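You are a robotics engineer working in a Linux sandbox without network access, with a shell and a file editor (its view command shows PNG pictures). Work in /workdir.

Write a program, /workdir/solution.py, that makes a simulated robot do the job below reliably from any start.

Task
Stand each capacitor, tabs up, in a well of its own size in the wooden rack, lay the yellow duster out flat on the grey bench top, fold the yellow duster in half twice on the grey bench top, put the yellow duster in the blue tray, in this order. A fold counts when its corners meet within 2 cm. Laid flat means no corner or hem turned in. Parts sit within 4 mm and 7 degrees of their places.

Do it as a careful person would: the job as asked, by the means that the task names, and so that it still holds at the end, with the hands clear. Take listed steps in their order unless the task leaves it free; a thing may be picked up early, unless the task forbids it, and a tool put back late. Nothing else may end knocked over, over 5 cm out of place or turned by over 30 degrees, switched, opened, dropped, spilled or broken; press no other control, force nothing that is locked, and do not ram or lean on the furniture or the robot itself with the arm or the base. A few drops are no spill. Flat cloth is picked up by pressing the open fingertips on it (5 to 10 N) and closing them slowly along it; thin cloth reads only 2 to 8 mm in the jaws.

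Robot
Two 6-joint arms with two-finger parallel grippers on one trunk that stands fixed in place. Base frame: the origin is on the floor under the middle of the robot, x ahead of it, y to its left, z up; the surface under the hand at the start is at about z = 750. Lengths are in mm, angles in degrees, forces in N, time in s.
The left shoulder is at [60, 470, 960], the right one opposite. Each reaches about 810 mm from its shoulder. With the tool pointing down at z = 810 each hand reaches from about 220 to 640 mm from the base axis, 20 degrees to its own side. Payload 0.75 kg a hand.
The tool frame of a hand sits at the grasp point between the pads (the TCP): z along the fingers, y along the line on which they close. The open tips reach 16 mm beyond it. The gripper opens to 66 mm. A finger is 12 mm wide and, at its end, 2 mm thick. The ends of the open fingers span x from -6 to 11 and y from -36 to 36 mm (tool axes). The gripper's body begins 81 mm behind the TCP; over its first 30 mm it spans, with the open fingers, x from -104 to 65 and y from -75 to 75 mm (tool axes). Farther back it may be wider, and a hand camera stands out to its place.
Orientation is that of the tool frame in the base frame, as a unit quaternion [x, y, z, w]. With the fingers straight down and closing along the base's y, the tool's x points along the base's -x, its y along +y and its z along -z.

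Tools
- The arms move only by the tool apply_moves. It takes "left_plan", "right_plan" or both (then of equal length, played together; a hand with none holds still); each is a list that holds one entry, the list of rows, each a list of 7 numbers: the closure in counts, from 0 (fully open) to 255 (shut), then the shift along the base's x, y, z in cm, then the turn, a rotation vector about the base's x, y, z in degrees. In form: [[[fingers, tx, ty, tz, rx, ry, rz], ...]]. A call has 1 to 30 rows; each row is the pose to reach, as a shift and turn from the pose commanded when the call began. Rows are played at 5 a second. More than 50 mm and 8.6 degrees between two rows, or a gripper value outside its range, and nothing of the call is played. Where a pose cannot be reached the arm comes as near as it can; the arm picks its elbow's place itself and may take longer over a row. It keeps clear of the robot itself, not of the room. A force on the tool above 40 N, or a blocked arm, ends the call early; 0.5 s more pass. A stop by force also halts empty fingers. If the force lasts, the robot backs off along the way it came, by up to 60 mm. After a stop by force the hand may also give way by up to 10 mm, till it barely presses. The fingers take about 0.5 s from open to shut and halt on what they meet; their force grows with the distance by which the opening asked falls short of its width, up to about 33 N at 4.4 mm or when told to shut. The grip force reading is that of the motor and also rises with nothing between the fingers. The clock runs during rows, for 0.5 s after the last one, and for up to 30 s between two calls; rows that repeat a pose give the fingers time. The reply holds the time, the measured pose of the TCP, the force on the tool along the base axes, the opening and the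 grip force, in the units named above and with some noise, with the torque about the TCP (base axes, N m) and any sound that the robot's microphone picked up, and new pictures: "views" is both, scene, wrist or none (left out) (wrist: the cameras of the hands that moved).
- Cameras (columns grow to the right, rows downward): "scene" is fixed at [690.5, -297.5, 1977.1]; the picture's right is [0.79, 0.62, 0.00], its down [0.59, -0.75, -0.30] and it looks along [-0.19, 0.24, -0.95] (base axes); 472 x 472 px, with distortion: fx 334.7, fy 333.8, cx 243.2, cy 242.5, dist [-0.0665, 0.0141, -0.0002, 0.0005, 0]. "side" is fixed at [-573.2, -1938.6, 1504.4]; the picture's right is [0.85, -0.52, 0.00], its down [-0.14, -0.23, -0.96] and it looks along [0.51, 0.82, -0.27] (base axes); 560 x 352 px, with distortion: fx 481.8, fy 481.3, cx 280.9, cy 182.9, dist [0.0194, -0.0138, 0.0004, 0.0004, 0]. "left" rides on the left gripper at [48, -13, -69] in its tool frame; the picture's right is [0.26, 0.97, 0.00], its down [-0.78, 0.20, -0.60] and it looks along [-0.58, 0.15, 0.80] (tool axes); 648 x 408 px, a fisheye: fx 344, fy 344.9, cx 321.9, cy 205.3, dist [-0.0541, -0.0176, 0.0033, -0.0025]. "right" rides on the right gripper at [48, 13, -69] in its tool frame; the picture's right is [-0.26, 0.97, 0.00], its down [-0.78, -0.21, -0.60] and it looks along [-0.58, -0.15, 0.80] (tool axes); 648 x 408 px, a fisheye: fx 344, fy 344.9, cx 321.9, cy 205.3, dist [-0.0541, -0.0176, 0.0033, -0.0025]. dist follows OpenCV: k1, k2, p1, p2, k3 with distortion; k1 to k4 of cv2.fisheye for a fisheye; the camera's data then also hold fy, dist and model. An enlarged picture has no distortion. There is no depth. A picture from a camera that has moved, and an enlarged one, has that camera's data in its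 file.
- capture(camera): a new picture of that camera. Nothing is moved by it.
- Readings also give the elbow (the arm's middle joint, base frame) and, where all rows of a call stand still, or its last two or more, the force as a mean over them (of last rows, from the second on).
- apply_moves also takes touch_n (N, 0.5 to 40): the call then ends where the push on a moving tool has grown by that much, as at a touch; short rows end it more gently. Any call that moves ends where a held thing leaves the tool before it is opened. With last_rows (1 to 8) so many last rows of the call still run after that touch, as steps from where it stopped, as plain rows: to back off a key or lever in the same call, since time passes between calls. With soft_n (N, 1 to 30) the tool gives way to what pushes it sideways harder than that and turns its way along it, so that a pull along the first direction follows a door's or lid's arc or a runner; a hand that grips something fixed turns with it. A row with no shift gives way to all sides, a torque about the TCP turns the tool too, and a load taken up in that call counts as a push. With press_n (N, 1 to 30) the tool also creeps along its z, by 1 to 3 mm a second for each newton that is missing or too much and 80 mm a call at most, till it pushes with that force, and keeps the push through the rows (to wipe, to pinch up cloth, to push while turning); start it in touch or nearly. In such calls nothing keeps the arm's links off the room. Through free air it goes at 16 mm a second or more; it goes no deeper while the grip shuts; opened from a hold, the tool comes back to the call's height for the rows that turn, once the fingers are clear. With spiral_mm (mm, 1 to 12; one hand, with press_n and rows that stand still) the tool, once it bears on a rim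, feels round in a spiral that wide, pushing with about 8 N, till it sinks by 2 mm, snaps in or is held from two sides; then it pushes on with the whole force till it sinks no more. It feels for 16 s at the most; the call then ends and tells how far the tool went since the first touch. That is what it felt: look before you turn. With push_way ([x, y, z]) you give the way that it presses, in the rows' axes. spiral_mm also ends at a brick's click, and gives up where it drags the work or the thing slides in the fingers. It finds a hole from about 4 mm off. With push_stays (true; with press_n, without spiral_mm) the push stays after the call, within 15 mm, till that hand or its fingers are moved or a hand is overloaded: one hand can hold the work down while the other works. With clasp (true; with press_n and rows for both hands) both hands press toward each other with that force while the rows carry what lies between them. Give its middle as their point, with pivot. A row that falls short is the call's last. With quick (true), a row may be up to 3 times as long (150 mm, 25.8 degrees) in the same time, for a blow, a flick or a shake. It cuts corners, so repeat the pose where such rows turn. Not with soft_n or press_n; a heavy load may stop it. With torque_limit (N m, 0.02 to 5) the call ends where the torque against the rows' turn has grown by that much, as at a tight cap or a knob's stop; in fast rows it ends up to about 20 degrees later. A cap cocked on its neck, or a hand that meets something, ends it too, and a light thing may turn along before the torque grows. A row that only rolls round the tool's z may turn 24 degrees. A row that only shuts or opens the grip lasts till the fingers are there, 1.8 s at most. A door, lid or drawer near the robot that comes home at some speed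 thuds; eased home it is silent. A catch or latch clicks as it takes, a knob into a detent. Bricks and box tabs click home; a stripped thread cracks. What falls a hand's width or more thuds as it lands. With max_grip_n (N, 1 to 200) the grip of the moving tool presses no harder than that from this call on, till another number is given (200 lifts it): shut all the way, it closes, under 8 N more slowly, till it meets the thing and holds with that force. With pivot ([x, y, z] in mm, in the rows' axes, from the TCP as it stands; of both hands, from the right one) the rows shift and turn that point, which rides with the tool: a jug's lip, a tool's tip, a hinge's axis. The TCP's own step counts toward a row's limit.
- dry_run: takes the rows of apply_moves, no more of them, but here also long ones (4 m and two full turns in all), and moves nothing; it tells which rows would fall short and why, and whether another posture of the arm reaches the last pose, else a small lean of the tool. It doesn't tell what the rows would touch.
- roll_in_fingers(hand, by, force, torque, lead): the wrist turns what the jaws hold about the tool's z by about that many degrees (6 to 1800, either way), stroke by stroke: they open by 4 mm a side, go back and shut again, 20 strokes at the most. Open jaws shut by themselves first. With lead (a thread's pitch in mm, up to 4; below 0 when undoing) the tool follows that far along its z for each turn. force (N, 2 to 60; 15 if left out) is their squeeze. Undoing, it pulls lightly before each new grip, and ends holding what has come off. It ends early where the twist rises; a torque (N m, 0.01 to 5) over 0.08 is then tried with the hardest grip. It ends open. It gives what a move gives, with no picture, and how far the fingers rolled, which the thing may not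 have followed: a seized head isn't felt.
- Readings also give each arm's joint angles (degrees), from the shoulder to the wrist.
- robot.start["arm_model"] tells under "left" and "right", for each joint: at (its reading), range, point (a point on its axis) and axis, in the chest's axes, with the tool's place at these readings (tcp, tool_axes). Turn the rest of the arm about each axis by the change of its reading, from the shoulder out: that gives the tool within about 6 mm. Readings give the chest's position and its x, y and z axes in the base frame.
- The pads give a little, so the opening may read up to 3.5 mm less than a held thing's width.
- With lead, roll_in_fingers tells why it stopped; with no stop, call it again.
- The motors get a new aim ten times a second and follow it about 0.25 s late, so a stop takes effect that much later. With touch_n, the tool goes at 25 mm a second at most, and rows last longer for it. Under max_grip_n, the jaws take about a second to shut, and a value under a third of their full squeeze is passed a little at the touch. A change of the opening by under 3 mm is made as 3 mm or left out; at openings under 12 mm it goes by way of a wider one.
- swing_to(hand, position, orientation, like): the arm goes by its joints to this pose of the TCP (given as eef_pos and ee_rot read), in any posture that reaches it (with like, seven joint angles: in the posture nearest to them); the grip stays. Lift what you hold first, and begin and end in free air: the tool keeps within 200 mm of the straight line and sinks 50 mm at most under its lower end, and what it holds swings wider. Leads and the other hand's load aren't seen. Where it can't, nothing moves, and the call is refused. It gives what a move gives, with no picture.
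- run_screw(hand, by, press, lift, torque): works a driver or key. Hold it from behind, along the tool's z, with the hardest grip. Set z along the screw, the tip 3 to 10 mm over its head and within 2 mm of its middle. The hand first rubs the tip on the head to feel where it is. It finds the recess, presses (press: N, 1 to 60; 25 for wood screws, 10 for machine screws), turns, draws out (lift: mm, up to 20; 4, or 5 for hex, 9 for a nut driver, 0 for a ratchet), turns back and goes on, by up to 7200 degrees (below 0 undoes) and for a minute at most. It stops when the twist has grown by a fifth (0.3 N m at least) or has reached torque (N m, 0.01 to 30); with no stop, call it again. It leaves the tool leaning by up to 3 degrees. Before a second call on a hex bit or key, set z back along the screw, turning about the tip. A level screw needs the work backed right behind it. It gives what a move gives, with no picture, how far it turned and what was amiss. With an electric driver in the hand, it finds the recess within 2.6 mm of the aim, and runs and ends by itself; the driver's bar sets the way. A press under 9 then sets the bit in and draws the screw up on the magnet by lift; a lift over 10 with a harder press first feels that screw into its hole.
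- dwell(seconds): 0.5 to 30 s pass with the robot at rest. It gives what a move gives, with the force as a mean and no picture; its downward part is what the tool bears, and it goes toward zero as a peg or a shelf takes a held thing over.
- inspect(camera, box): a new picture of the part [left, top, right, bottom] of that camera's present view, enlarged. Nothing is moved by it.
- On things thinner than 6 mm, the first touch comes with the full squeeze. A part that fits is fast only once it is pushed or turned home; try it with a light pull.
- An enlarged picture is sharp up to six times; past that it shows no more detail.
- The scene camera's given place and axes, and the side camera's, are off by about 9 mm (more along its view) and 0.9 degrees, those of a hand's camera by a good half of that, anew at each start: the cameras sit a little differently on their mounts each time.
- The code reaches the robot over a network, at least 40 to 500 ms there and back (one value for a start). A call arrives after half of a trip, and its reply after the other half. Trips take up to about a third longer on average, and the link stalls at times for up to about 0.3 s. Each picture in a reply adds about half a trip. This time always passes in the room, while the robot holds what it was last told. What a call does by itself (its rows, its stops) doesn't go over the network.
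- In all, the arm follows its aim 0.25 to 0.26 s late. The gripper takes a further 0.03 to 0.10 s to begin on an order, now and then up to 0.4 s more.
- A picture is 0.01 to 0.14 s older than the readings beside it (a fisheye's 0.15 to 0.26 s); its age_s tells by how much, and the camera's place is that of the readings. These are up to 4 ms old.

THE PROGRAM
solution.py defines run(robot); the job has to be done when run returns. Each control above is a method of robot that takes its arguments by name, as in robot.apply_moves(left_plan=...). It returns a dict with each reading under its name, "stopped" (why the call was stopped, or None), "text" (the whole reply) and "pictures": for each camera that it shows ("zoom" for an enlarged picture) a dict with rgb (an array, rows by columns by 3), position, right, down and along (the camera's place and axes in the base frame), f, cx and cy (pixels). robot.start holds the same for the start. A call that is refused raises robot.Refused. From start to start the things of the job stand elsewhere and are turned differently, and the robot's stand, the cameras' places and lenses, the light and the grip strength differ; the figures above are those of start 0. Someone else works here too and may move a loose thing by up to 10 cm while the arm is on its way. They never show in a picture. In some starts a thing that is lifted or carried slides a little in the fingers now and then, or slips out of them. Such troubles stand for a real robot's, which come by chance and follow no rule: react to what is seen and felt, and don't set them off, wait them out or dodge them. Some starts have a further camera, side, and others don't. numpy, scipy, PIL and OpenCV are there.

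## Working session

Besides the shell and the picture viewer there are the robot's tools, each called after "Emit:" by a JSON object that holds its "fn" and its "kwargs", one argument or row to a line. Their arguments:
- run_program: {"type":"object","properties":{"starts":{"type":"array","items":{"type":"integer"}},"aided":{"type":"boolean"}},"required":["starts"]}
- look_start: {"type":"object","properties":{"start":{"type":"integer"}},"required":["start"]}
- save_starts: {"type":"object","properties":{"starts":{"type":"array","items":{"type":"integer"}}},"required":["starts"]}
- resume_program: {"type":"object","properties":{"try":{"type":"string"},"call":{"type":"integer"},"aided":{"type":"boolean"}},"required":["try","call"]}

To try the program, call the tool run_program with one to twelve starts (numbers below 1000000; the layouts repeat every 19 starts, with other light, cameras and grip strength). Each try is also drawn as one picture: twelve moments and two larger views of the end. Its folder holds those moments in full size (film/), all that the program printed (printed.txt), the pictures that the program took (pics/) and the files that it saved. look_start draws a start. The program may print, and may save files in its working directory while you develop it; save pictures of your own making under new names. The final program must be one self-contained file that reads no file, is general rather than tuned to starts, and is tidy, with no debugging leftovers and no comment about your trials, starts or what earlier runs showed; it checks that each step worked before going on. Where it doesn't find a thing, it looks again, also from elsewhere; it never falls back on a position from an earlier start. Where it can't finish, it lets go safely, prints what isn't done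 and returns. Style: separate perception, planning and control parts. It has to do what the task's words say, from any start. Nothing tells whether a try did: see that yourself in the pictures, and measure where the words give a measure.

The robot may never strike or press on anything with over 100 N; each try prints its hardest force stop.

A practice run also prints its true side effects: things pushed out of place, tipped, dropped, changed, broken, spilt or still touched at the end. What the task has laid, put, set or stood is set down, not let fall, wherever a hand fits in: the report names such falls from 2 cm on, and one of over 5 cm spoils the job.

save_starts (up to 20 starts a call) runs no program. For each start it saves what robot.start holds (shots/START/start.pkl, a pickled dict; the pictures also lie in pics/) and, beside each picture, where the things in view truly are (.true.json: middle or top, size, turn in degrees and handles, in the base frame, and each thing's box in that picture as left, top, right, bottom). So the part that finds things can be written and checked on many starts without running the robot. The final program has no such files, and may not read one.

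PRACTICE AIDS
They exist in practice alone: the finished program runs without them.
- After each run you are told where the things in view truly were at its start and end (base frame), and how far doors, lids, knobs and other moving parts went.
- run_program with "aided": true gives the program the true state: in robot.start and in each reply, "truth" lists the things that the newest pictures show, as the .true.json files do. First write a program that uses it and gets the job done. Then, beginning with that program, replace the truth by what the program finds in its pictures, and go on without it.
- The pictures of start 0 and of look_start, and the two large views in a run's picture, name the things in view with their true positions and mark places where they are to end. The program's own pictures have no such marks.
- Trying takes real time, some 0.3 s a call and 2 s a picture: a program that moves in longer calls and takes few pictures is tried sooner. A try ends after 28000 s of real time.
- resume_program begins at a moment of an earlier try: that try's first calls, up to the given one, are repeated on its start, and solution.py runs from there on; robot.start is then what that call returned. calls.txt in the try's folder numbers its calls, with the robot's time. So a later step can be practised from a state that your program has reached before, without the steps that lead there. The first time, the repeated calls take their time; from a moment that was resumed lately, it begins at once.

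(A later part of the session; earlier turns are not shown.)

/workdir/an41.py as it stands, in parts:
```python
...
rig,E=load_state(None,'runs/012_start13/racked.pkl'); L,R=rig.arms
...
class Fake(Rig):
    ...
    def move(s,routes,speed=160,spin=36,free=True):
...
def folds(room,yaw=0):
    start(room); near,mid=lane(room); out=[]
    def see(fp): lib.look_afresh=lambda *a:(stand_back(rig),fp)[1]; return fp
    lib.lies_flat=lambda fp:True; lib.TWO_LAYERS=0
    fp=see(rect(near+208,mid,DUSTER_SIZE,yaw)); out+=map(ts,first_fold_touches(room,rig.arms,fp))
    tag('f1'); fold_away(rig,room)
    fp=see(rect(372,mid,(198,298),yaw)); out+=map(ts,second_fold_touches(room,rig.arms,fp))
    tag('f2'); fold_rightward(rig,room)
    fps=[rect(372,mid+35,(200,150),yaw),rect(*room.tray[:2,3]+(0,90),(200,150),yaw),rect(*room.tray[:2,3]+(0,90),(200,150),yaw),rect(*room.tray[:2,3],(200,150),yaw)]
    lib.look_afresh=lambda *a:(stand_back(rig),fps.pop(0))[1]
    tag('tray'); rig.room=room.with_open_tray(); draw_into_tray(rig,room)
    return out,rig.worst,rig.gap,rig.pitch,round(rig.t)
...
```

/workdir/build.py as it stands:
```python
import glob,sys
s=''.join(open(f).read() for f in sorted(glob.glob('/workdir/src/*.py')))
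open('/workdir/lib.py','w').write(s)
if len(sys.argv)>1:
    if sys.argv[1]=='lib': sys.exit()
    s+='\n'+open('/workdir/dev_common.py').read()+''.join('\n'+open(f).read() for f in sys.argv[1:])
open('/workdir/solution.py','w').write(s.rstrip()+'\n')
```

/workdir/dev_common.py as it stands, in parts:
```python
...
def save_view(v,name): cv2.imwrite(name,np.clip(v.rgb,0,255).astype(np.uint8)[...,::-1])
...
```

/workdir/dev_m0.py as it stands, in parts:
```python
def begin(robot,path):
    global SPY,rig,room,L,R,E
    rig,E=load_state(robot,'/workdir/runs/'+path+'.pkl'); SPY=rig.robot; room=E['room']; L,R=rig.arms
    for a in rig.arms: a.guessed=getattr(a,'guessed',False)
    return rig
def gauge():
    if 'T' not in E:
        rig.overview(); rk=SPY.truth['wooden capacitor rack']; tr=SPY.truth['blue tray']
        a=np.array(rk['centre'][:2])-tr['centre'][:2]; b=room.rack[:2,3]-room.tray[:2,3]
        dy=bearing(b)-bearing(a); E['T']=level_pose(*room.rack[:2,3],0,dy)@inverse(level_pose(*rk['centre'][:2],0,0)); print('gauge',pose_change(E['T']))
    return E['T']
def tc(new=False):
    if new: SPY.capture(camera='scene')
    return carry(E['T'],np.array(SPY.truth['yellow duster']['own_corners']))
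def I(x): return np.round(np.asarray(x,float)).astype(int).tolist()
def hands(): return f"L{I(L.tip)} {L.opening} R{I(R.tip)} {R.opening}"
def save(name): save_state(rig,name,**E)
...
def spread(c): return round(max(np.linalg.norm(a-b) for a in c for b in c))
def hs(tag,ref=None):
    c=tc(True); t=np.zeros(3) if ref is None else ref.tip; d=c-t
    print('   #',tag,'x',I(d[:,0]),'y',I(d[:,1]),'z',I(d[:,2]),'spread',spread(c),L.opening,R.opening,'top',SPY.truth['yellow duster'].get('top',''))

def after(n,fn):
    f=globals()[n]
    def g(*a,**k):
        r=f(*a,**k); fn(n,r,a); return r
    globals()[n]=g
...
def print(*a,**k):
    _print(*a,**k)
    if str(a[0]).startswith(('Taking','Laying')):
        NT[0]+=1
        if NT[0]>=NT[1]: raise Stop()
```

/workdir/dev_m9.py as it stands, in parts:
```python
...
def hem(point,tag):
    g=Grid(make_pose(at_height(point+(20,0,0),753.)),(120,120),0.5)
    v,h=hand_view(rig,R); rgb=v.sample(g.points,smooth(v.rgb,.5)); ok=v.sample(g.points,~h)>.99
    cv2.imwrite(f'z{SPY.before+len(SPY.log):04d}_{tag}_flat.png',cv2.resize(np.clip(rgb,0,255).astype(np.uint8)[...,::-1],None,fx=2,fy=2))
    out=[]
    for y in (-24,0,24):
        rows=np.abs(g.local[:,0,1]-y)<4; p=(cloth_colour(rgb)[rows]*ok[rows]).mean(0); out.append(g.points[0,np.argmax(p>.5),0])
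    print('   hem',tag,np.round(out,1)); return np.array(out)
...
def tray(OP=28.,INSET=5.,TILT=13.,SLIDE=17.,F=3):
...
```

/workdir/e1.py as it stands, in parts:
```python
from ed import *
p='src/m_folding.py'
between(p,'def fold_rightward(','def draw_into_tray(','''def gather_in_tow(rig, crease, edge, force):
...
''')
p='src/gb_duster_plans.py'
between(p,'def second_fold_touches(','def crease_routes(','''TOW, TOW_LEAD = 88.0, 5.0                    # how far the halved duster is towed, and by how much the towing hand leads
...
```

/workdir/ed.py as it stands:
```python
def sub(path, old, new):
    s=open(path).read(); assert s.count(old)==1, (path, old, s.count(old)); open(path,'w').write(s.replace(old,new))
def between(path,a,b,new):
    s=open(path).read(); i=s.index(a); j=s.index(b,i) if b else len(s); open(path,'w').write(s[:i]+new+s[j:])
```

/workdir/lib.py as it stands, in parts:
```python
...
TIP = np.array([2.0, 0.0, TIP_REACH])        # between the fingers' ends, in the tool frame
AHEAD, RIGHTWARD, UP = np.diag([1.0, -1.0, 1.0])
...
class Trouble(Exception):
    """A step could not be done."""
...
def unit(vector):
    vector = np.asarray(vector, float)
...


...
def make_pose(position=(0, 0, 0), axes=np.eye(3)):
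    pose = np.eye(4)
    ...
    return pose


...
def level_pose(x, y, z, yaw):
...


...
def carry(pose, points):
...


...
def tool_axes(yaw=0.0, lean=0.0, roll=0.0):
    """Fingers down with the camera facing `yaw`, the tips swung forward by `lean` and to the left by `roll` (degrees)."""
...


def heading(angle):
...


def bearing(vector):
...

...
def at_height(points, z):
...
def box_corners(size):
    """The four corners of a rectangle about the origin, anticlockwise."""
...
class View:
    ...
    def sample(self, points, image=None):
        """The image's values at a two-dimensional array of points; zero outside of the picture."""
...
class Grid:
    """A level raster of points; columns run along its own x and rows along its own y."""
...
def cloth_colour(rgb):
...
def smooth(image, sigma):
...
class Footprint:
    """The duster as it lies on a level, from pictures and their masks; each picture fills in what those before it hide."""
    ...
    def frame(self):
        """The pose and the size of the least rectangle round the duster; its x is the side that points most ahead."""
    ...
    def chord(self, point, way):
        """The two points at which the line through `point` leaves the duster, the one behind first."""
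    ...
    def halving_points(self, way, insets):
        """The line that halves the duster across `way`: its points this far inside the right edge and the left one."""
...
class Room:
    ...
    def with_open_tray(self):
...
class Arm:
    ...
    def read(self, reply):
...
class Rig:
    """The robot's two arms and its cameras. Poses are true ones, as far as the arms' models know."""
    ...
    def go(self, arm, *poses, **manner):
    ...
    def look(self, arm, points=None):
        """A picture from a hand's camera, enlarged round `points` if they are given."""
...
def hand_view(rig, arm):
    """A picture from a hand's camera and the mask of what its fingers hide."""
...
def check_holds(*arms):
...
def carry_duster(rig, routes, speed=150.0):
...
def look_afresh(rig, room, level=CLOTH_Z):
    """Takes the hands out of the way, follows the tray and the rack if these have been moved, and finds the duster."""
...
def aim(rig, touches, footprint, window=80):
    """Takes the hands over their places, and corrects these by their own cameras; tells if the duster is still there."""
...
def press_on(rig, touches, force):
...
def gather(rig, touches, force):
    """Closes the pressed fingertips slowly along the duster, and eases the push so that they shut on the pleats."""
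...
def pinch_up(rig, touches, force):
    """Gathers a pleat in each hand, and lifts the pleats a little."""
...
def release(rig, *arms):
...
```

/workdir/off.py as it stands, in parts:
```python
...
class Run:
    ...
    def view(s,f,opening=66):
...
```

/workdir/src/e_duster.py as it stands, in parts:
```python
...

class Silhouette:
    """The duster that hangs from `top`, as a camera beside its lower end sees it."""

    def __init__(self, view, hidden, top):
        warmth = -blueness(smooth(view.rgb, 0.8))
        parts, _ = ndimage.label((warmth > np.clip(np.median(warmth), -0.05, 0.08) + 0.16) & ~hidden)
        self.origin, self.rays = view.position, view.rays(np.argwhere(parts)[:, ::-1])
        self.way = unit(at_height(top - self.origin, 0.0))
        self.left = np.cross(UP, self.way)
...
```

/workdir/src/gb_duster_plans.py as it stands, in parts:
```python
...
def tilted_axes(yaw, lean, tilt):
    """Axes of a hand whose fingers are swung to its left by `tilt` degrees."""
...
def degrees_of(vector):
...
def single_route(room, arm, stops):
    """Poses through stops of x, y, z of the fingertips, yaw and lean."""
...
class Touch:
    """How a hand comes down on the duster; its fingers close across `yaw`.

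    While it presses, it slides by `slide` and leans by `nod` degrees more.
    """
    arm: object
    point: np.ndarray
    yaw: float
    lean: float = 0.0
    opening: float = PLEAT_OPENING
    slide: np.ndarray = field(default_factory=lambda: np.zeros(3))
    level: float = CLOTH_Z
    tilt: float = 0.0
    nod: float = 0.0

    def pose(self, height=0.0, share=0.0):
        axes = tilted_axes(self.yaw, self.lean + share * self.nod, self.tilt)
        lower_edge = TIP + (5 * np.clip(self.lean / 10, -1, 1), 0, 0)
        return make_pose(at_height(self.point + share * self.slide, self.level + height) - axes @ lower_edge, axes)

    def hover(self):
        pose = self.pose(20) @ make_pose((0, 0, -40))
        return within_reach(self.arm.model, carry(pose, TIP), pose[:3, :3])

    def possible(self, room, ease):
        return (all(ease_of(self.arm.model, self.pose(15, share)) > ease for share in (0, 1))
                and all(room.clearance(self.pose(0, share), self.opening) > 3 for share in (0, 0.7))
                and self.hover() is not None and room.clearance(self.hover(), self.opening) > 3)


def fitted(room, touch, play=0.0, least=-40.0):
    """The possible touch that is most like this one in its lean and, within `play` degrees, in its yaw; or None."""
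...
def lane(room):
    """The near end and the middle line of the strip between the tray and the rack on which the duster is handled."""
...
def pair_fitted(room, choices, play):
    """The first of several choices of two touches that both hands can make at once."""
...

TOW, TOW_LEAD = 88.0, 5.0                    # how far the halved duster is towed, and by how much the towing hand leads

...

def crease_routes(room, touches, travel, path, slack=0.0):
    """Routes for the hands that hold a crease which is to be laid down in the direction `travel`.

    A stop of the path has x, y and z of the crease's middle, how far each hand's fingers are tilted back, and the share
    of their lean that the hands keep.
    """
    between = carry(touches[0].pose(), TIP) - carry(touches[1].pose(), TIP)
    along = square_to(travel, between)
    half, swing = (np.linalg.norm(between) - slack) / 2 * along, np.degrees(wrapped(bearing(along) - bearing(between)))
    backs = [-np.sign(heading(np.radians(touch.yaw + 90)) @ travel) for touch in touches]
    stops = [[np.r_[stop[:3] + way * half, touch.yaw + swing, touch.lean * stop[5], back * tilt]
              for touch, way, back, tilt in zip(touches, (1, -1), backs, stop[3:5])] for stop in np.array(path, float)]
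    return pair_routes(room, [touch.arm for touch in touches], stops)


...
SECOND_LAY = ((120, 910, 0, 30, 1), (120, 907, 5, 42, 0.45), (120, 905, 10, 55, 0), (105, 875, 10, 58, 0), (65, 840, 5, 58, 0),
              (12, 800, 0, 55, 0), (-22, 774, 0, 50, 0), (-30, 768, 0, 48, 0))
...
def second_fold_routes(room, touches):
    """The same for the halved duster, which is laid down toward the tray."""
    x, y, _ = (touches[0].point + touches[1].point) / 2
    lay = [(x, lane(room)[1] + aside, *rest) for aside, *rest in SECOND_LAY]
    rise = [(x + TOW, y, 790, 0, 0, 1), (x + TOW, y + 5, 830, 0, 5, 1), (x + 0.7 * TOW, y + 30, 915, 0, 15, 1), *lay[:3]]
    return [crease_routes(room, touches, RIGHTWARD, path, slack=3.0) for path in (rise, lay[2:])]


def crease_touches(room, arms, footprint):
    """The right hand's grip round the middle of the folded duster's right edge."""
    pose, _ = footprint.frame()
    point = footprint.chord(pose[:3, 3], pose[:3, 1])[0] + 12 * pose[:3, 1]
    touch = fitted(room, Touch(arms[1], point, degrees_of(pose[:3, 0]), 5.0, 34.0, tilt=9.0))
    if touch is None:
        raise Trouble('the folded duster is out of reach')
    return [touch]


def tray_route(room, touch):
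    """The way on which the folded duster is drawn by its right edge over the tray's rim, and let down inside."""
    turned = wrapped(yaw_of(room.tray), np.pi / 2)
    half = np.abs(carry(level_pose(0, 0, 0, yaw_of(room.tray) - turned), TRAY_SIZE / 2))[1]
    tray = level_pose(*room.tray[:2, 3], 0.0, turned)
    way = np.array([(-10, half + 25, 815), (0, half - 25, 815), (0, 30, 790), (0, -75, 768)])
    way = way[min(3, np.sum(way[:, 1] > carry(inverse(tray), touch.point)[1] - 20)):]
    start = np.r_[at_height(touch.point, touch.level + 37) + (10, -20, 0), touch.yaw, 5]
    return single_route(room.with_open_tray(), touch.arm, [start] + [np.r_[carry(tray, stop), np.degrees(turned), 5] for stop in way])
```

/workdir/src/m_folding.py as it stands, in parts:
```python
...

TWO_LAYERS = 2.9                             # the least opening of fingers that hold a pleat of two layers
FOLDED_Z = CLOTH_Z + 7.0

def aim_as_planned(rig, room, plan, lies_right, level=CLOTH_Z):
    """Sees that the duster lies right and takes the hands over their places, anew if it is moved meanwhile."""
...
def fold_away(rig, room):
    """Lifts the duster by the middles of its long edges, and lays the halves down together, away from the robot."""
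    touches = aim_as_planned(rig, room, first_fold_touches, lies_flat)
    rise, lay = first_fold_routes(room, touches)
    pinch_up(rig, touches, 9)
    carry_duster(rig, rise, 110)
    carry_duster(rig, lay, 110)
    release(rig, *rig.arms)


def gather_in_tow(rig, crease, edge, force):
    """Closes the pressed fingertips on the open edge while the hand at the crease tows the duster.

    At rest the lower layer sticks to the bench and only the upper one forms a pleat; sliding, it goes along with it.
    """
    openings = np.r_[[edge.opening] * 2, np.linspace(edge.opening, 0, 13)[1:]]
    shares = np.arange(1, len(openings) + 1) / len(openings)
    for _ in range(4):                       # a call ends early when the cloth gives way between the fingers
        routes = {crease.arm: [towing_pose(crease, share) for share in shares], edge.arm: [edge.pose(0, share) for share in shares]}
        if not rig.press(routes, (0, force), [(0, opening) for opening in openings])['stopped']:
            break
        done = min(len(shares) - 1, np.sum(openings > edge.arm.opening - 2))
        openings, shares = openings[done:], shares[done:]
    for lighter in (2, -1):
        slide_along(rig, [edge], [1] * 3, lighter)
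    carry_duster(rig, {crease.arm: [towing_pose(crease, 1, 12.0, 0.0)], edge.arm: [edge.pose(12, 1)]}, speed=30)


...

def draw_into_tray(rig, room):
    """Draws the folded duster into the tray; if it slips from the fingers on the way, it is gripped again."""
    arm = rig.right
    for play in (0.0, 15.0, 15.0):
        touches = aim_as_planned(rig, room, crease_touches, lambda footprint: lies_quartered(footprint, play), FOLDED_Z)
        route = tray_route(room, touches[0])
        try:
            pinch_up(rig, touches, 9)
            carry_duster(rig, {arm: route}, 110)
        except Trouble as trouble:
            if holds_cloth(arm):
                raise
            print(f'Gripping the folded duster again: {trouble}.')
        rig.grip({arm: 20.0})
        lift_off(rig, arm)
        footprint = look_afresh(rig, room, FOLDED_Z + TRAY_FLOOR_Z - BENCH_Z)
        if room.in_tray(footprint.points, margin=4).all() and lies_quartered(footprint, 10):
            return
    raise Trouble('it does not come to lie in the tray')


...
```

```bash
cd /workdir && python3 - <<'E'
from ed import *
p='src/gb_duster_plans.py'
sub(p,'''    """How a hand comes down on the duster; its fingers close across `yaw`.

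    While it presses, it slides by `slide` and leans by `nod` degrees more.
    """''','''    """How a hand comes down on the duster; its fingers close across `yaw`, and it slides by `slide` while it presses."""''')
sub(p,'''    tilt: float = 0.0
    nod: float = 0.0

    def pose(self, height=0.0, share=0.0):
        axes = tilted_axes(self.yaw, self.lean + share * self.nod, self.tilt)''','''
    def pose(self, height=0.0, share=0.0):
        axes = tool_axes(self.yaw, self.lean)''')
s=open(p).read()
a=s.index('TOW, TOW_LEAD = '); b=s.index('def crease_routes')
s=s[:a]+'''HEM_DEPTH, BARING_PULL = 8.0, 26.0           # of the pinch on the lower layer's hem; of the upper layer, to lay that hem bare


def second_fold_touches(room, arms, footprint):
    """Pinches on the line that halves the folded duster: on its upper layer near the crease, and at its open edge."""
    far, near = footprint.halving_points(footprint.frame()[0][:3, 1], (29, HEM_DEPTH))
    yaw = degrees_of(far - near)
    return pair_fitted(room, ([Touch(arms[0], far, yaw, 3.0, 50.0), Touch(arms[1], near, yaw, lean, 48.0)]
                              for lean in (22.0, 26.0, 30.0, 34.0)), 0)


def moved_ahead(room, touch, distance):
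    """The same touch so much farther the way it faces."""
    moved = fitted(room, replace(touch, point=touch.point + distance * heading(np.radians(touch.yaw))))
    if moved is None:
        raise Trouble('the duster lies too far out')
    return moved


'''+s[b:]
a=s.index("    x, y, _ = (touches[0].point + touches[1].point) / 2\n    lay = [(x, lane"); b=s.index('def tray_route')
s=s[:a]+'''    x, y, _ = (touches[0].point + touches[1].point) / 2
    lay = [(x - BARING_PULL / 2, lane(room)[1] + aside, *rest) for aside, *rest in SECOND_LAY]
    rise = [(x, y, 790, 0, 0, 1), (x, y + 5, 830, 0, 5, 1), (x, y + 30, 915, 0, 15, 1), *lay[:3]]
    return [crease_routes(room, touches, RIGHTWARD, path, slack=3.0) for path in (rise, lay[2:])]


def crease_touches(room, arms, footprint):
    """The right hand's pinch on the middle of the folded duster's right edge; closing along it, it takes all layers."""
    pose, _ = footprint.frame()
    point = footprint.chord(pose[:3, 3], pose[:3, 1])[0] + 10 * pose[:3, 1]
    touch = fitted(room, Touch(arms[1], point, degrees_of(pose[:3, 1]), 12.0, 54.0))
    if touch is None:
        raise Trouble('the folded duster is out of reach')
    return [touch]


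'''+s[b:]
open(p,'w').write(s)
sub(p,'''touch.yaw, 5]
    return single_route(room.with_open_tray(), touch.arm, [start] + [np.r_[carry(tray, stop), np.degrees(turned), 5] for stop in way])''','''touch.yaw, 12]
    return single_route(room.with_open_tray(), touch.arm, [start] + [np.r_[carry(tray, stop), np.degrees(turned) + 90, 12] for stop in way])''')
p='src/m_folding.py'
s=open(p).read()
a=s.index('def gather_in_tow'); b=s.index('def draw_into_tray')
s=s[:a]+'''def hem_ahead(rig, touch):
    """How far ahead of a touch the duster's edge lies, as the hand's camera sees it from just above."""
    way = heading(np.radians(touch.yaw))
    footprint = Footprint([hand_view(rig, touch.arm)], Grid(level_pose(*touch.point + 30 * way, bearing(way)), (130, 40), 1.0))
    return (footprint.chord(touch.point, way)[0] - touch.point) @ way


def fold_rightward(rig, room):
    """Lifts the halved duster by the middles of its crease and its open edge, and lays it down toward the tray.

    Fingers that press on two layers take up only the upper one, so this is first drawn back from the lower one's hem.
    """
    crease, edge = aim_as_planned(rig, room, second_fold_touches, lies_halved)
    rig.move({touch.arm: [touch.pose(12)] for touch in (crease, edge)}, speed=80, free=False)
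    press_on(rig, [crease], 9)
    gather(rig, [crease], 9)
    crease, edge = moved_ahead(room, crease, BARING_PULL), moved_ahead(room, edge, BARING_PULL / 3)
    rig.move({touch.arm: [touch.pose(12)] for touch in (crease, edge)}, speed=40, free=False)
    check_holds(crease.arm)
    edge = moved_ahead(room, edge, hem_ahead(rig, edge) + HEM_DEPTH)
    rise, lay = second_fold_routes(room, (crease, edge))
    pinch_up(rig, [edge], 9)
    carry_duster(rig, rise, 110)
    carry_duster(rig, lay, 100)
    release(rig, *rig.arms)


'''+s[b:]
s=s.replace("TWO_LAYERS = 2.9                             # the least opening of fingers that hold a pleat of two layers\n","")
s=s.replace("""            pinch_up(rig, touches, 9)
            carry_duster(rig, {arm: route}, 110)""","""            pinch_up(rig, touches, 10)
            carry_duster(rig, {arm: route}, 110)""")
open(p,'w').write(s)
E
grep -n "tilted_axes\|\.tilt" src/*.py
cat > dev_m8.py <<'E'
def zoom(a,tag=''):
    v=rig.look(a,carry(a.pose,TIP)+30*box_corners(np.array([2.,2]))+5*UP+(-8,0,0)); save_view(v,f'z{SPY.before+len(SPY.log):04d}_{tag}.png')
C0=[None]
_sft=second_fold_touches
def second_fold_touches(*a):
    ts=_sft(*a); ts[1].point[1]=20.; C0[0]=tc(); return ts
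def rep(n,r,a):
    c=C0[0]; o=np.argsort(c[:,1]); print('  ',n,hands(),r,'moved',I((tc(True)-c)[o,:2])); zoom(R,n)
after('gather',rep); after('hem_ahead',rep); after('press_on',lambda n,r,a:zoom(R,n)); after('pinch_up',lambda n,r,a:zoom(R,n))
_press=Rig.press
def press(s,*a):
    r=_press(s,*a); print('      press',a[1],hands(),r['stopped']); return r
Rig.press=press
after('carry_duster',lambda n,r,a:hs(n))
lies_halved=lambda fp:True
def run(robot):
    begin(robot,'066_start13/folded'); gauge()
    try:
        fold_rightward(rig,room); hs('FOLD2')
        if spread(tc())<45: draw_into_tray(rig,room); hs('END')
    except Trouble as t: print('TROUBLE',t)
E
python3 - <<'E'
from ed import *
sub('an41.py',"lib.lies_flat=lambda fp:True; lib.TWO_LAYERS=0","lib.lies_flat=lambda fp:True; lib.hem_ahead=lambda *a:-2.")
E
python3 build.py lib; python3 an41.py f 2>&1 | sed 's/array//g' | cut -c 70-; python3 build.py dev_m0.py dev_m8.py
```

```text
src/gb_duster_plans.py:15:def tilted_axes(yaw, lean, tilt):
src/gb_duster_plans.py:42:    axes = tilted_axes(yaw, lean, tilt)
('l', ([ 441.,   30.]), 0, 3), ('r', ([ 282.,   30.]), 0, 19)] (6, 'f2', 'right', ([285.,  -0., 768.])) (13, 'f2') (23, 'f2', 'right') 120
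, ('l', ([ 441.,   30.]), 0, 3), ('r', ([ 282.,   30.]), 0, 19)] (2, 'f1', 'left', ([ 463.,  163.,  769.])) (13, 'f2') (23, 'f2', 'right') 120
 ('l', ([ 441.,   30.]), 0, 3), ('r', ([ 282.,   30.]), 0, 19)] (6, 'f2', 'right', ([285.,  -0., 768.])) (13, 'f2') (23, 'f2', 'right') 120
 ('l', ([ 441.,   30.]), 0, 3), ('r', ([ 282.,   30.]), 0, 19)] (6, 'f2', 'right', ([285.,  -0., 768.])) (13, 'f2') (23, 'f2', 'right') 120
 ('l', ([ 441.,   30.]), 0, 3), ('r', ([ 282.,   30.]), 0, 19)] (6, 'f2', 'right', ([285.,  -0., 768.])) (13, 'f2') (23, 'f2', 'right') 120
 ('l', ([ 441.,   25.]), 0, 3), ('r', ([ 282.,   25.]), 0, 19)] (6, 'f2', 'right', ([285.,  -8., 774.])) (12, 'f2') (23, 'f2', 'right') 120
 ('l', ([ 441.,   30.]), 0, 3), ('r', ([ 282.,   30.]), 0, 19)] (6, 'f2', 'right', ([285.,  -0., 768.])) (13, 'f2') (23, 'f2', 'right') 120
 ('l', ([ 441.,   30.]), 0, 3), ('r', ([ 282.,   30.]), 0, 19)] (6, 'f2', 'right', ([285.,  -0., 768.])) (13, 'f2') (23, 'f2', 'right') 120
 ('l', ([ 441.,   30.]), 0, 3), ('r', ([ 282.,   30.]), 0, 19)] (6, 'f2', 'right', ([285.,  -0., 768.])) (13, 'f2') (23, 'f2', 'right') 120
 ('l', ([ 441.,   30.]), 0, 3), ('r', ([ 282.,   30.]), 0, 19)] (6, 'f2', 'right', ([285.,  -0., 768.])) (13, 'f2') (23, 'f2', 'right') 120
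, ('l', ([ 441.,   30.]), 0, 3), ('r', ([ 282.,   30.]), 0, 19)] (6, 'f2', 'right', ([285.,  -0., 768.])) (13, 'f2') (23, 'f2', 'right') 120
, ('l', ([ 441.,   30.]), 0, 3), ('r', ([ 282.,   30.]), 0, 19)] (6, 'f2', 'right', ([285.,  -0., 768.])) (13, 'f2') (23, 'f2', 'right') 120
, ('l', ([ 441.,   30.]), 0, 3), ('r', ([ 282.,   30.]), 0, 19)] (6, 'f2', 'right', ([285.,  -0., 768.])) (13, 'f2') (23, 'f2', 'right') 120
, ('l', ([ 441.,   30.]), 0, 3), ('r', ([ 282.,   30.]), 0, 19)] (6, 'f2', 'right', ([285.,  -0., 768.])) (13, 'f2') (23, 'f2', 'right') 120
, ('l', ([ 441.,   25.]), 0, 3), ('r', ([ 282.,   25.]), 0, 19)] (6, 'f2', 'right', ([285.,  -5., 768.])) (12, 'f2') (23, 'f2', 'right') 120
, ('l', ([ 441.,   30.]), 0, 3), ('r', ([ 282.,   30.]), 0, 19)] (6, 'f2', 'right', ([285.,  -0., 768.])) (13, 'f2') (23, 'f2', 'right') 120
, ('l', ([ 441.,   30.]), 0, 3), ('r', ([ 282.,   30.]), 0, 19)] (6, 'f2', 'right', ([285.,  -0., 768.])) (13, 'f2') (23, 'f2', 'right') 120
, ('l', ([ 441.,   30.]), 0, 3), ('r', ([ 282.,   30.]), 0, 19)] (6, 'f2', 'right', ([285.,  -0., 768.])) (13, 'f2') (23, 'f2', 'right') 120
, ('l', ([ 441.,   30.]), 0, 3), ('r', ([ 282.,   30.]), 0, 19)] (6, 'f2', 'right', ([285.,  -0., 768.])) (13, 'f2') (23, 'f2', 'right') 120
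```

Emit:
{"fn": "resume_program", "kwargs": {
  "try": "runs/066_start13",
  "call": 426,
  "aided": true
}}

```text
start 13: the program ran to its end; ended at 740 s after 17 calls; force stops 0; side effects: duster is still touched; picture: runs/099_start13/film.png
truly, at the start (base frame, mm): wooden capacitor rack middle [621.0, 366.0, 764.0], turned -72.0 degrees; blue capacitor middle [427.0, 353.0, 782.0], turned -123.0 degrees; blue capacitor middle [353.0, 551.0, 782.0], turned -109.0 degrees; white capacitor middle [352.0, 221.0, 785.0], turned -55.0 degrees; white capacitor middle [349.0, 462.0, 785.0], turned -62.0 degrees; silver capacitor middle [417.0, 456.0, 789.0], turned -81.0 degrees; silver capacitor middle [478.0, 445.0, 789.0], turned -80.0 degrees; black capacitor middle [476.0, 505.0, 793.0], turned -93.0 degrees; black capacitor middle [310.0, 282.0, 793.0], turned -96.0 degrees; yellow duster middle [431.0, 66.0, 768.0], its own corners [[517.0, 90.0, 751.0], [569.0, 37.0, 763.0], [298.0, 75.0, 752.0], [399.0, 164.0, 751.0]], 26% lying open; grey bench top top [600.0, 115.0, 750.0], turned 90.0 degrees; duster tray top [450.0, -250.0, 754.0], turned -90.0 degrees; blue tray middle [450.0, -250.0, 765.0], turned -90.0 degrees
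truly, at the end (base frame, mm): wooden capacitor rack middle [622.0, 366.0, 764.0], turned -72.0 degrees; blue capacitor middle [630.0, 461.0, 790.0], turned -113.0 degrees; blue capacitor middle [575.0, 443.0, 790.0], turned -139.0 degrees; white capacitor middle [592.0, 392.0, 793.0], turned -25.0 degrees; white capacitor middle [647.0, 409.0, 793.0], turned -52.0 degrees; silver capacitor middle [608.0, 337.0, 797.0], turned -89.0 degrees; silver capacitor middle [664.0, 354.0, 797.0], turned -111.0 degrees; black capacitor middle [682.0, 296.0, 801.0], turned -73.0 degrees; black capacitor middle [627.0, 278.0, 801.0], turned -117.0 degrees; yellow duster middle [418.0, 24.0, 754.0], its own corners [[325.0, -123.0, 752.0], [330.0, 167.0, 755.0], [344.0, 175.0, 755.0], [325.0, -111.0, 760.0]], 47% lying open; grey bench top top [600.0, 115.0, 750.0], turned 90.0 degrees; duster tray top [449.0, -251.0, 754.0], turned -90.0 degrees; blue tray middle [449.0, -251.0, 765.0], turned -90.0 degrees
```

```bash
cd /workdir; cat runs/099_start13/log.txt | cut -c1-200; cat runs/099_start13/printed.txt; python3 mont.py v/a.png 5 330 runs/099_start13/z*.png $(ls runs/099_start13/pics/*zoom.png | tail -1)
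```

```text
  follow_furniture call 428 t 715.8 ([451, -256], [624, 362])
  look_at_duster call 429 t 715.8 area 59.7 frame [200, 306] [475, -129]/0.80/2 [481, 165]/0.65/0 truth [[283, -129, 752], [285, 165, 754], [296, 176, 753], [280, -119, 761]] spread 305
  second_fold_touches call 429 t 715.8 ['left [450, 20] yaw -1 lean 9', 'right [291, 24] yaw -1 lean 22']
    drift [ 1.  0.  0.] cost 0.005
    drift [ 0.  0.  0.] cost 0.009
  aim call 432 t 721.2 (True, ['left [451, 20] yaw -1 lean 9', 'right [291, 20] yaw -1 lean 22'])
      press 9 L[450, 19, 754] 50.2 R[296, 19, 765] 48.3 None
      press 9 L[449, 19, 754] 3.2 R[296, 19, 765] 48.3 None
      press 2 L[453, 19, 754] 2.4 R[296, 19, 765] 48.3 None
      press -1 L[459, 17, 761] 2.4 R[296, 19, 765] 48.3 None
   gather L[459, 17, 761] 2.4 R[296, 19, 765] 48.3 None moved [[18, 3], [20, 3], [28, 0], [30, -1]]
TROUBLE the duster is not whole in the picture
```

View /workdir/v/a.png

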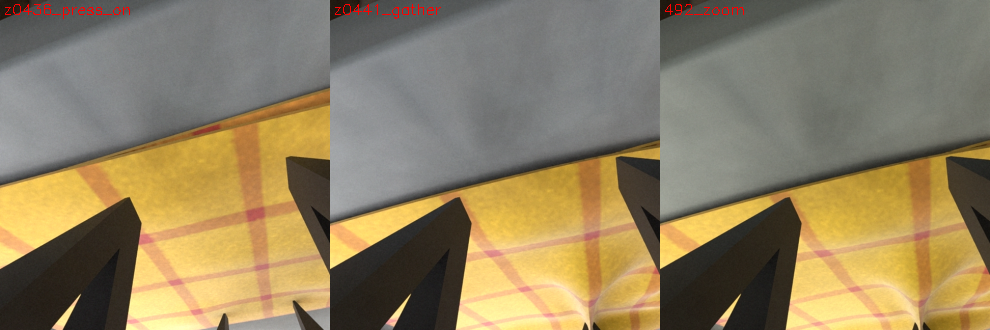

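```bash
cd /workdir && ls runs/099_start13/pics | tail -8; tail -5 runs/099_start13/calls.txt; grep -n "def hidden_by_fingers" -A12 src/*.py; grep -n "def cloth_colour" -A8 src/*.py;  grep -n "def blueness" -A5 src/*.py; grep -n "def level_pose" -A4 src/*.py; python3 mont.py v/a.png 2 500 $(ls runs/099_start13/pics/*right.png | tail -1) $(ls runs/099_start13/film/*.png | tail -1)
```

```text
487_zoom.json
487_zoom.png
491_scene.json
491_scene.png
492_zoom.json
492_zoom.png
494_right.json
494_right.png
439 736.9 s apply_moves
440 737.1 s capture
441 737.4 s inspect
442 739.4 s apply_moves
443 739.6 s capture
src/g_planning.py:161:def hidden_by_fingers(view, tool, opening):
src/g_planning.py-162-    """Mask of what the hand's own fingers, and the lens's rim, hide in its camera's picture."""
src/g_planning.py-163-    pixels = np.stack(np.meshgrid(*map(np.arange, view.size)), -1)
src/g_planning.py-164-    hidden = np.linalg.norm(pixels - view.centre, axis=-1) > (318 if view.model == 'fisheye' else np.inf)
src/g_planning.py-165-    for side in (-1, 1):
src/g_planning.py-166-        outline_of_finger = [(x, side * (opening / 2 + y), z) for z, xs, ys in ((17.5, (-5, 9), (-0.5, 4)), (-50, (-23, 27), (4, 34)))
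src/g_planning.py-167-                             for x in xs for y in ys]
src/g_planning.py-168-        hidden |= view.covered_by(carry(tool, outline_of_finger))
src/g_planning.py-169-    return hidden
src/g_planning.py-170-
src/g_planning.py-171-
src/g_planning.py-172-GRIP_DEPTH = 14.0                            # of the pads, below a capacitor's lid
src/g_planning.py-173-GRIP_ROOM, RELEASE_ROOM = 14.0, 8.0          # by how much the fingers open wider than a capacitor
src/c_perception.py:49:def cloth_colour(rgb):
src/c_perception.py-50-    return ramp(-blueness(rgb), 0.12, 0.4)
src/c_perception.py-51-
src/c_perception.py-52-
src/c_perception.py-53-def smooth(image, sigma):
src/c_perception.py-54-    return cv2.GaussianBlur(np.asarray(image, np.float32), (0, 0), sigma)
src/c_perception.py-55-
src/c_perception.py-56-
src/c_perception.py-57-def softened(misses, scale):
src/c_perception.py:45:def blueness(rgb):
src/c_perception.py-46-    return (rgb[..., 2] - rgb[..., 0]) / (rgb[..., 2] + rgb[..., 0] + 20)
src/c_perception.py-47-
src/c_perception.py-48-
src/c_perception.py-49-def cloth_colour(rgb):
src/c_perception.py-50-    return ramp(-blueness(rgb), 0.12, 0.4)
src/b_geometry.py:39:def level_pose(x, y, z, yaw):
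src/b_geometry.py-40-    return make_pose((x, y, z), turn((0, 0, yaw)))
src/b_geometry.py-41-
src/b_geometry.py-42-
src/b_geometry.py-43-def yaw_of(pose):
```

View /workdir/v/a.png

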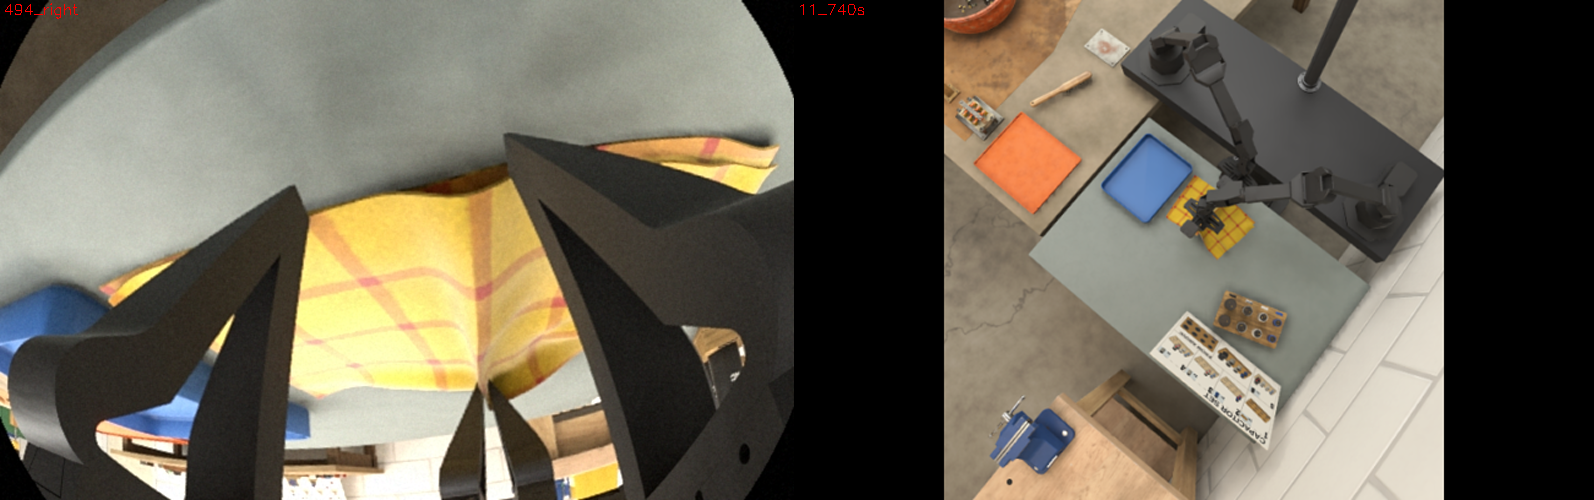

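```bash
cd /workdir && python3 - <<'E'
from ed import *
p='src/m_folding.py'
s=open(p).read()
a=s.index('def hem_ahead'); b=s.index('def fold_rightward')
s=s[:a]+s[b:]
s=s.replace("hem_ahead(rig, edge)","hem_ahead(rig.look(edge.arm), edge.point, heading(np.radians(edge.yaw)))")
open(p,'w').write(s)
sub('src/e_duster.py','''class Silhouette:''','''def hem_ahead(view, point, way):
    """How far from `point` along `way` the duster begins, in a close view."""
    strip = Grid(level_pose(*point, bearing(way)), (90, 24), 0.5)
    cloth = cloth_colour(view.sample(strip.points, smooth(view.rgb, 0.7))).mean(0) > 0.4
    run = ndimage.binary_opening(cloth, np.ones(6))
    if run[0] or not run.any():
        raise Trouble('its open edge is not in sight')
    return strip.local[0, run.argmax(), 0]


class Silhouette:''')
E
cat > dev_m9.py <<'E'
def zoom(a,tag=''):
    v=rig.look(a,carry(a.pose,TIP)+30*box_corners(np.array([2.,2]))+5*UP+(-8,0,0)); save_view(v,f'z{SPY.before+len(SPY.log):04d}_{tag}.png')
C0=[None]
def moved(tag):
    c=C0[0]; o=np.argsort(c[:,1]); print('  ',tag,hands(),'moved',I((tc(True)-c)[o,:2]))
def hem(point,tag):
    g=Grid(make_pose(at_height(point+(20,0,0),753.)),(120,120),0.5)
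    v=rig.look(R); rgb=v.sample(g.points,smooth(v.rgb,.5))
    cv2.imwrite(f'z{SPY.before+len(SPY.log):04d}_{tag}_flat.png',cv2.resize(np.clip(rgb,0,255).astype(np.uint8)[...,::-1],None,fx=2,fy=2))
    h=point[0]+hem_ahead(v,point,AHEAD); print('   hem',tag,round(h,1)); return h
_press=Rig.press
def press(s,*a):
    r=_press(s,*a); print('      press',a[1],hands(),r['stopped']); return r
Rig.press=press
after('carry_duster',lambda n,r,a:hs(n))
after('press_on',lambda n,r,a:a[1][0].arm is R and zoom(R,n)); after('pinch_up',lambda n,r,a:(zoom(R,n),moved(n)))
def fold2(Y=20.,INSET=40.,OP=60.,F=7,DEPTH=8.):
    fp=look_afresh(rig,room); C0[0]=tc()
    far,near=fp.halving_points(fp.frame()[0][:3,1],(INSET,0)); near[1]=Y
    yaw=degrees_of(far-near); way=unit(far-near)
    crease,edge=ts=pair_fitted(room,([Touch(L,far,yaw,3.,OP),Touch(R,near,yaw,lean,48.)] for lean in (22.,26.,30.,34.)),0)
    aim(rig,ts,fp); edge.point[1]=Y
    rig.move({t.arm:[t.pose(12)] for t in ts},speed=80,free=False); hem(edge.point,'start')
    press_on(rig,[crease],F); gather(rig,[crease],F); moved('L'); hem(edge.point,'L')
    for d in (12,10,10):
        crease=moved_ahead(room,crease,d); rig.go(L,crease.pose(12),speed=40,free=False); moved('pull'); h=hem(edge.point,'pull')
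    edge=moved_ahead(room,edge,h-edge.point[0]+DEPTH)
    rise,lay=second_fold_routes(room,(crease,edge))
    pinch_up(rig,[edge],9)
    carry_duster(rig,rise,110); carry_duster(rig,lay,100); release(rig,*rig.arms)
def run(robot):
    begin(robot,'066_start13/folded'); gauge()
    try:
        fold2(); hs('FOLD2'); save('folded2')
        if spread(tc())<45: C0[0]=tc(); draw_into_tray(rig,room); hs('END')
    except Trouble as t: print('TROUBLE',t)
E
python3 build.py dev_m0.py dev_m9.py
```

```text
(no output)
```

Emit:
{"fn": "resume_program", "kwargs": {
  "try": "runs/066_start13",
  "call": 426,
  "aided": true
}}

```text
start 13: the program ran to its end; ended at 767 s after 43 calls; force stops 0; side effects: none; picture: runs/100_start13/film.png
truly, at the start (base frame, mm): wooden capacitor rack middle [621.0, 366.0, 764.0], turned -72.0 degrees; blue capacitor middle [427.0, 353.0, 782.0], turned -123.0 degrees; blue capacitor middle [353.0, 551.0, 782.0], turned -109.0 degrees; white capacitor middle [352.0, 221.0, 785.0], turned -55.0 degrees; white capacitor middle [349.0, 462.0, 785.0], turned -62.0 degrees; silver capacitor middle [417.0, 456.0, 789.0], turned -81.0 degrees; silver capacitor middle [478.0, 445.0, 789.0], turned -80.0 degrees; black capacitor middle [476.0, 505.0, 793.0], turned -93.0 degrees; black capacitor middle [310.0, 282.0, 793.0], turned -96.0 degrees; yellow duster middle [431.0, 66.0, 768.0], its own corners [[517.0, 90.0, 751.0], [569.0, 37.0, 763.0], [298.0, 75.0, 752.0], [399.0, 164.0, 751.0]], 26% lying open; grey bench top top [600.0, 115.0, 750.0], turned 90.0 degrees; duster tray top [450.0, -250.0, 754.0], turned -90.0 degrees; blue tray middle [450.0, -250.0, 765.0], turned -90.0 degrees
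truly, at the end (base frame, mm): wooden capacitor rack middle [622.0, 366.0, 764.0], turned -72.0 degrees; blue capacitor middle [630.0, 461.0, 790.0], turned -113.0 degrees; blue capacitor middle [575.0, 443.0, 790.0], turned -139.0 degrees; white capacitor middle [592.0, 392.0, 793.0], turned -25.0 degrees; white capacitor middle [647.0, 409.0, 793.0], turned -52.0 degrees; silver capacitor middle [608.0, 337.0, 797.0], turned -89.0 degrees; silver capacitor middle [664.0, 354.0, 797.0], turned -111.0 degrees; black capacitor middle [682.0, 296.0, 801.0], turned -73.0 degrees; black capacitor middle [627.0, 278.0, 801.0], turned -117.0 degrees; yellow duster middle [426.0, 68.0, 762.0], its own corners [[446.0, -3.0, 751.0], [403.0, 167.0, 759.0], [301.0, 123.0, 751.0], [307.0, 108.0, 751.0]], 29% lying open; grey bench top top [600.0, 115.0, 750.0], turned 90.0 degrees; duster tray top [450.0, -254.0, 754.0], turned -90.0 degrees; blue tray middle [450.0, -254.0, 765.0], turned -90.0 degrees
```

```bash
cd /workdir; cat runs/100_start13/log.txt | cut -c1-200; cat runs/100_start13/printed.txt; python3 mont.py v/a.png 5 330 runs/100_start13/z*.png $(ls runs/100_start13/pics/*zoom.png | tail -1)
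```

```text
  follow_furniture call 428 t 715.8 ([451, -256], [624, 362])
  look_at_duster call 429 t 715.8 area 59.7 frame [200, 306] [475, -129]/0.81/2 [481, 165]/0.65/0 truth [[283, -129, 752], [285, 165, 754], [296, 176, 753], [280, -119, 761]] spread 305
    drift [ 2.  0.  0.] cost 0.003
    drift [ 0.  0.  0.] cost 0.005
  aim call 432 t 721.1 (True, ['left [441, 21] yaw 0 lean 6', 'right [283, 20] yaw 0 lean 19'])
   hem start 281.7
      press 7 L[439, 21, 754] 60.5 R[287, 19, 764] 48.3 None
      press 7 L[439, 21, 754] 12.7 R[288, 20, 764] 48.3 stopped in row 6 (left hand): the held thing left the tool; the commanded pose is now the measured one
      press 7 L[439, 21, 753] 1.9 R[287, 19, 764] 48.3 None
      press 2 L[439, 20, 753] 1.9 R[287, 19, 763] 48.3 None
      press -1 L[443, 20, 756] 1.9 R[287, 19, 763] 48.3 None
   L L[443, 20, 756] 1.9 R[287, 19, 763] 48.3 moved [[7, -1], [12, 4], [8, 0], [15, -4]]
   hem L 282.7
   pull L[456, 19, 766] 1.9 R[287, 19, 763] 48.3 moved [[18, 1], [24, 6], [20, -3], [27, -7]]
   hem pull 296.7
   pull L[467, 20, 767] 1.9 R[287, 19, 763] 48.3 moved [[28, 3], [34, 8], [26, -6], [33, -10]]
   hem pull 312.2
   pull L[475, 22, 765] 1.9 R[287, 19, 763] 48.3 moved [[37, 5], [43, 11], [31, -9], [38, -13]]
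   hem pull 322.2
      press 9 L[476, 21, 766] 1.9 R[333, 17, 753] 48.3 None
      press 9 L[475, 21, 767] 1.9 R[331, 18, 753] 11.9 None
      press 2 L[475, 21, 767] 1.9 R[331, 19, 753] 11.3 None
      press -1 L[475, 20, 767] 1.9 R[332, 20, 754] 11.1 None
   # carry_duster x [307, 310, 326, 310] y [-104, 143, 151, -86] z [752, 754, 754, 760] spread 256 1.9 11.1 top 
  pinch_up call 460 t 753.8 L[475, 20, 767] 1.9 R[332, 18, 754] 11.1
   pinch_up L[475, 20, 767] 1.9 R[332, 18, 754] 11.1 moved [[24, 25], [30, 33], [25, -22], [30, -25]]
   # carry_duster x [451, 399, 325, 307] y [12, 163, 139, 136] z [752, 759, 769, 781] spread 192 1.9 10.5 top 
   # carry_duster x [448, 406, 307, 310] y [-10, 163, 118, 105] z [751, 758, 751, 751] spread 190 1.9 10.8 top 
   # FOLD2 x [448, 405, 303, 309] y [-7, 163, 119, 104] z [751, 759, 751, 751] spread 192 29.7 29.7 top 
STATE folded2 call 469 t 766.8 real 152
```

View /workdir/v/a.png

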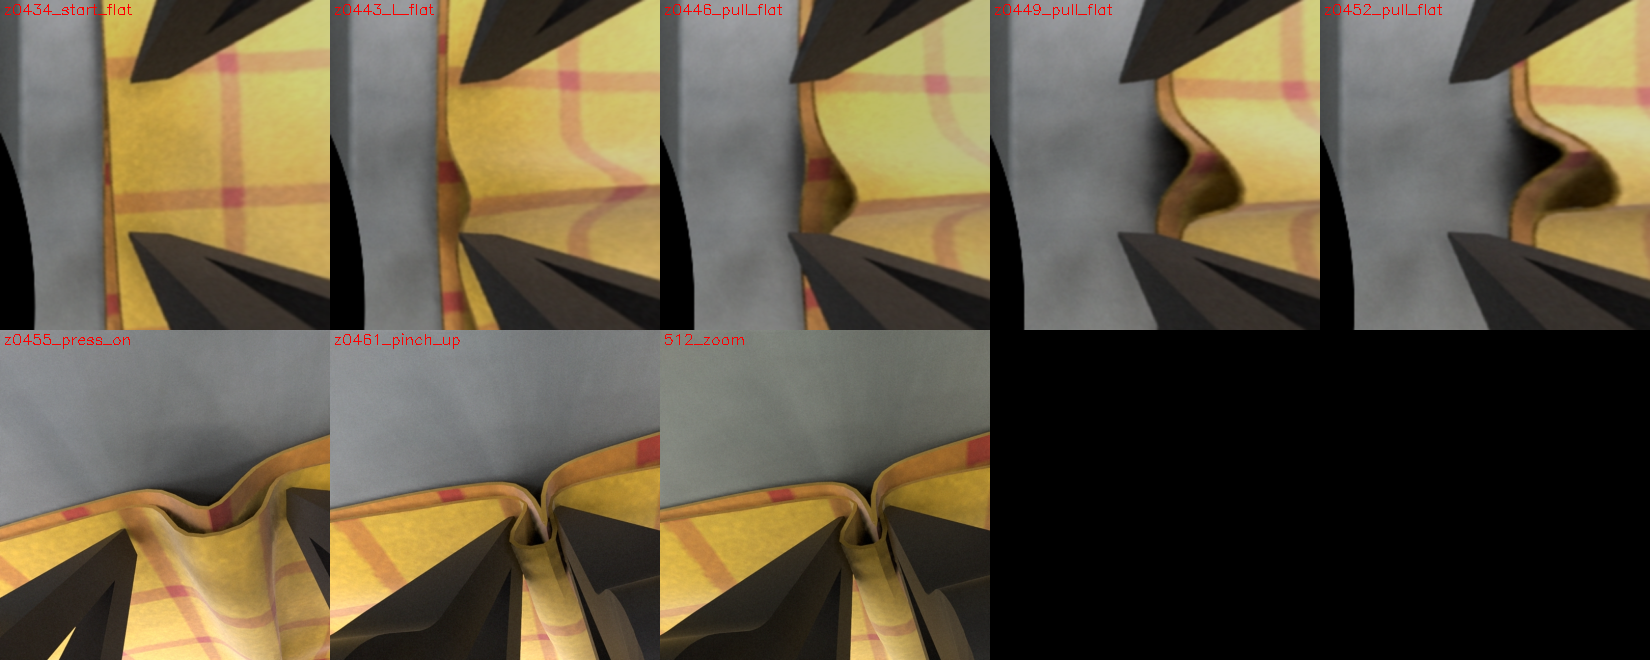

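```bash
cd /workdir && cat > dev_m10.py <<'E'
def zoom(a,tag=''):
    v=rig.look(a,carry(a.pose,TIP)+30*box_corners(np.array([2.,2]))+5*UP+(-8,0,0)); save_view(v,f'z{SPY.before+len(SPY.log):04d}_{tag}.png')
C0=[None]
def moved(tag):
    c=C0[0]; print('  ',tag,hands(),'moved',I((tc(True)-c)[:,:2]))
_press=Rig.press
def press(s,*a):
    r=_press(s,*a); print('      press',a[1],hands(),r['stopped']); return r
Rig.press=press
after('carry_duster',lambda n,r,a:hs(n))
after('press_on',lambda n,r,a:a[1][0].arm is R and zoom(R,n)); after('pinch_up',lambda n,r,a:(zoom(R,n),moved(n)))
def run(robot):
    begin(robot,'098_start13/folded2'); gauge()
    try:
        C0[0]=tc(True); hs('START'); draw_into_tray(rig,room); hs('END')
    except Trouble as t: print('TROUBLE',t)
E
python3 build.py dev_m0.py dev_m10.py
```

```text
(no output)
```

Emit:
{"fn": "resume_program", "kwargs": {
  "try": "runs/098_start13",
  "call": 471,
  "aided": true
}}

```text
start 13: the program ran to its end; ended at 814 s after 22 calls; force stops 0; side effects: none; picture: runs/101_start13/film.png
truly, at the start (base frame, mm): wooden capacitor rack middle [621.0, 366.0, 764.0], turned -72.0 degrees; blue capacitor middle [427.0, 353.0, 782.0], turned -123.0 degrees; blue capacitor middle [353.0, 551.0, 782.0], turned -109.0 degrees; white capacitor middle [352.0, 221.0, 785.0], turned -55.0 degrees; white capacitor middle [349.0, 462.0, 785.0], turned -62.0 degrees; silver capacitor middle [417.0, 456.0, 789.0], turned -81.0 degrees; silver capacitor middle [478.0, 445.0, 789.0], turned -80.0 degrees; black capacitor middle [476.0, 505.0, 793.0], turned -93.0 degrees; black capacitor middle [310.0, 282.0, 793.0], turned -96.0 degrees; yellow duster middle [431.0, 66.0, 768.0], its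 own corners [[517.0, 90.0, 751.0], [569.0, 37.0, 763.0], [298.0, 75.0, 752.0], [399.0, 164.0, 751.0]], 26% lying open; grey bench top top [600.0, 115.0, 750.0], turned 90.0 degrees; duster tray top [450.0, -250.0, 754.0], turned -90.0 degrees; blue tray middle [450.0, -250.0, 765.0], turned -90.0 degrees
truly, at the end (base frame, mm): wooden capacitor rack middle [622.0, 366.0, 764.0], turned -72.0 degrees; blue capacitor middle [630.0, 461.0, 790.0], turned -113.0 degrees; blue capacitor middle [575.0, 443.0, 790.0], turned -139.0 degrees; white capacitor middle [592.0, 392.0, 793.0], turned -25.0 degrees; white capacitor middle [647.0, 409.0, 793.0], turned -52.0 degrees; silver capacitor middle [608.0, 337.0, 797.0], turned -89.0 degrees; silver capacitor middle [664.0, 354.0, 797.0], turned -111.0 degrees; black capacitor middle [682.0, 296.0, 801.0], turned -73.0 degrees; black capacitor middle [627.0, 278.0, 801.0], turned -117.0 degrees; yellow duster middle [396.0, 50.0, 757.0], its own corners [[305.0, 124.0, 751.0], [292.0, 111.0, 753.0], [301.0, 121.0, 753.0], [302.0, 103.0, 751.0]], 25% lying open; grey bench top top [600.0, 115.0, 750.0], turned 90.0 degrees; duster tray top [449.0, -252.0, 754.0], turned -90.0 degrees; blue tray middle [449.0, -252.0, 765.0], turned -90.0 degrees
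```

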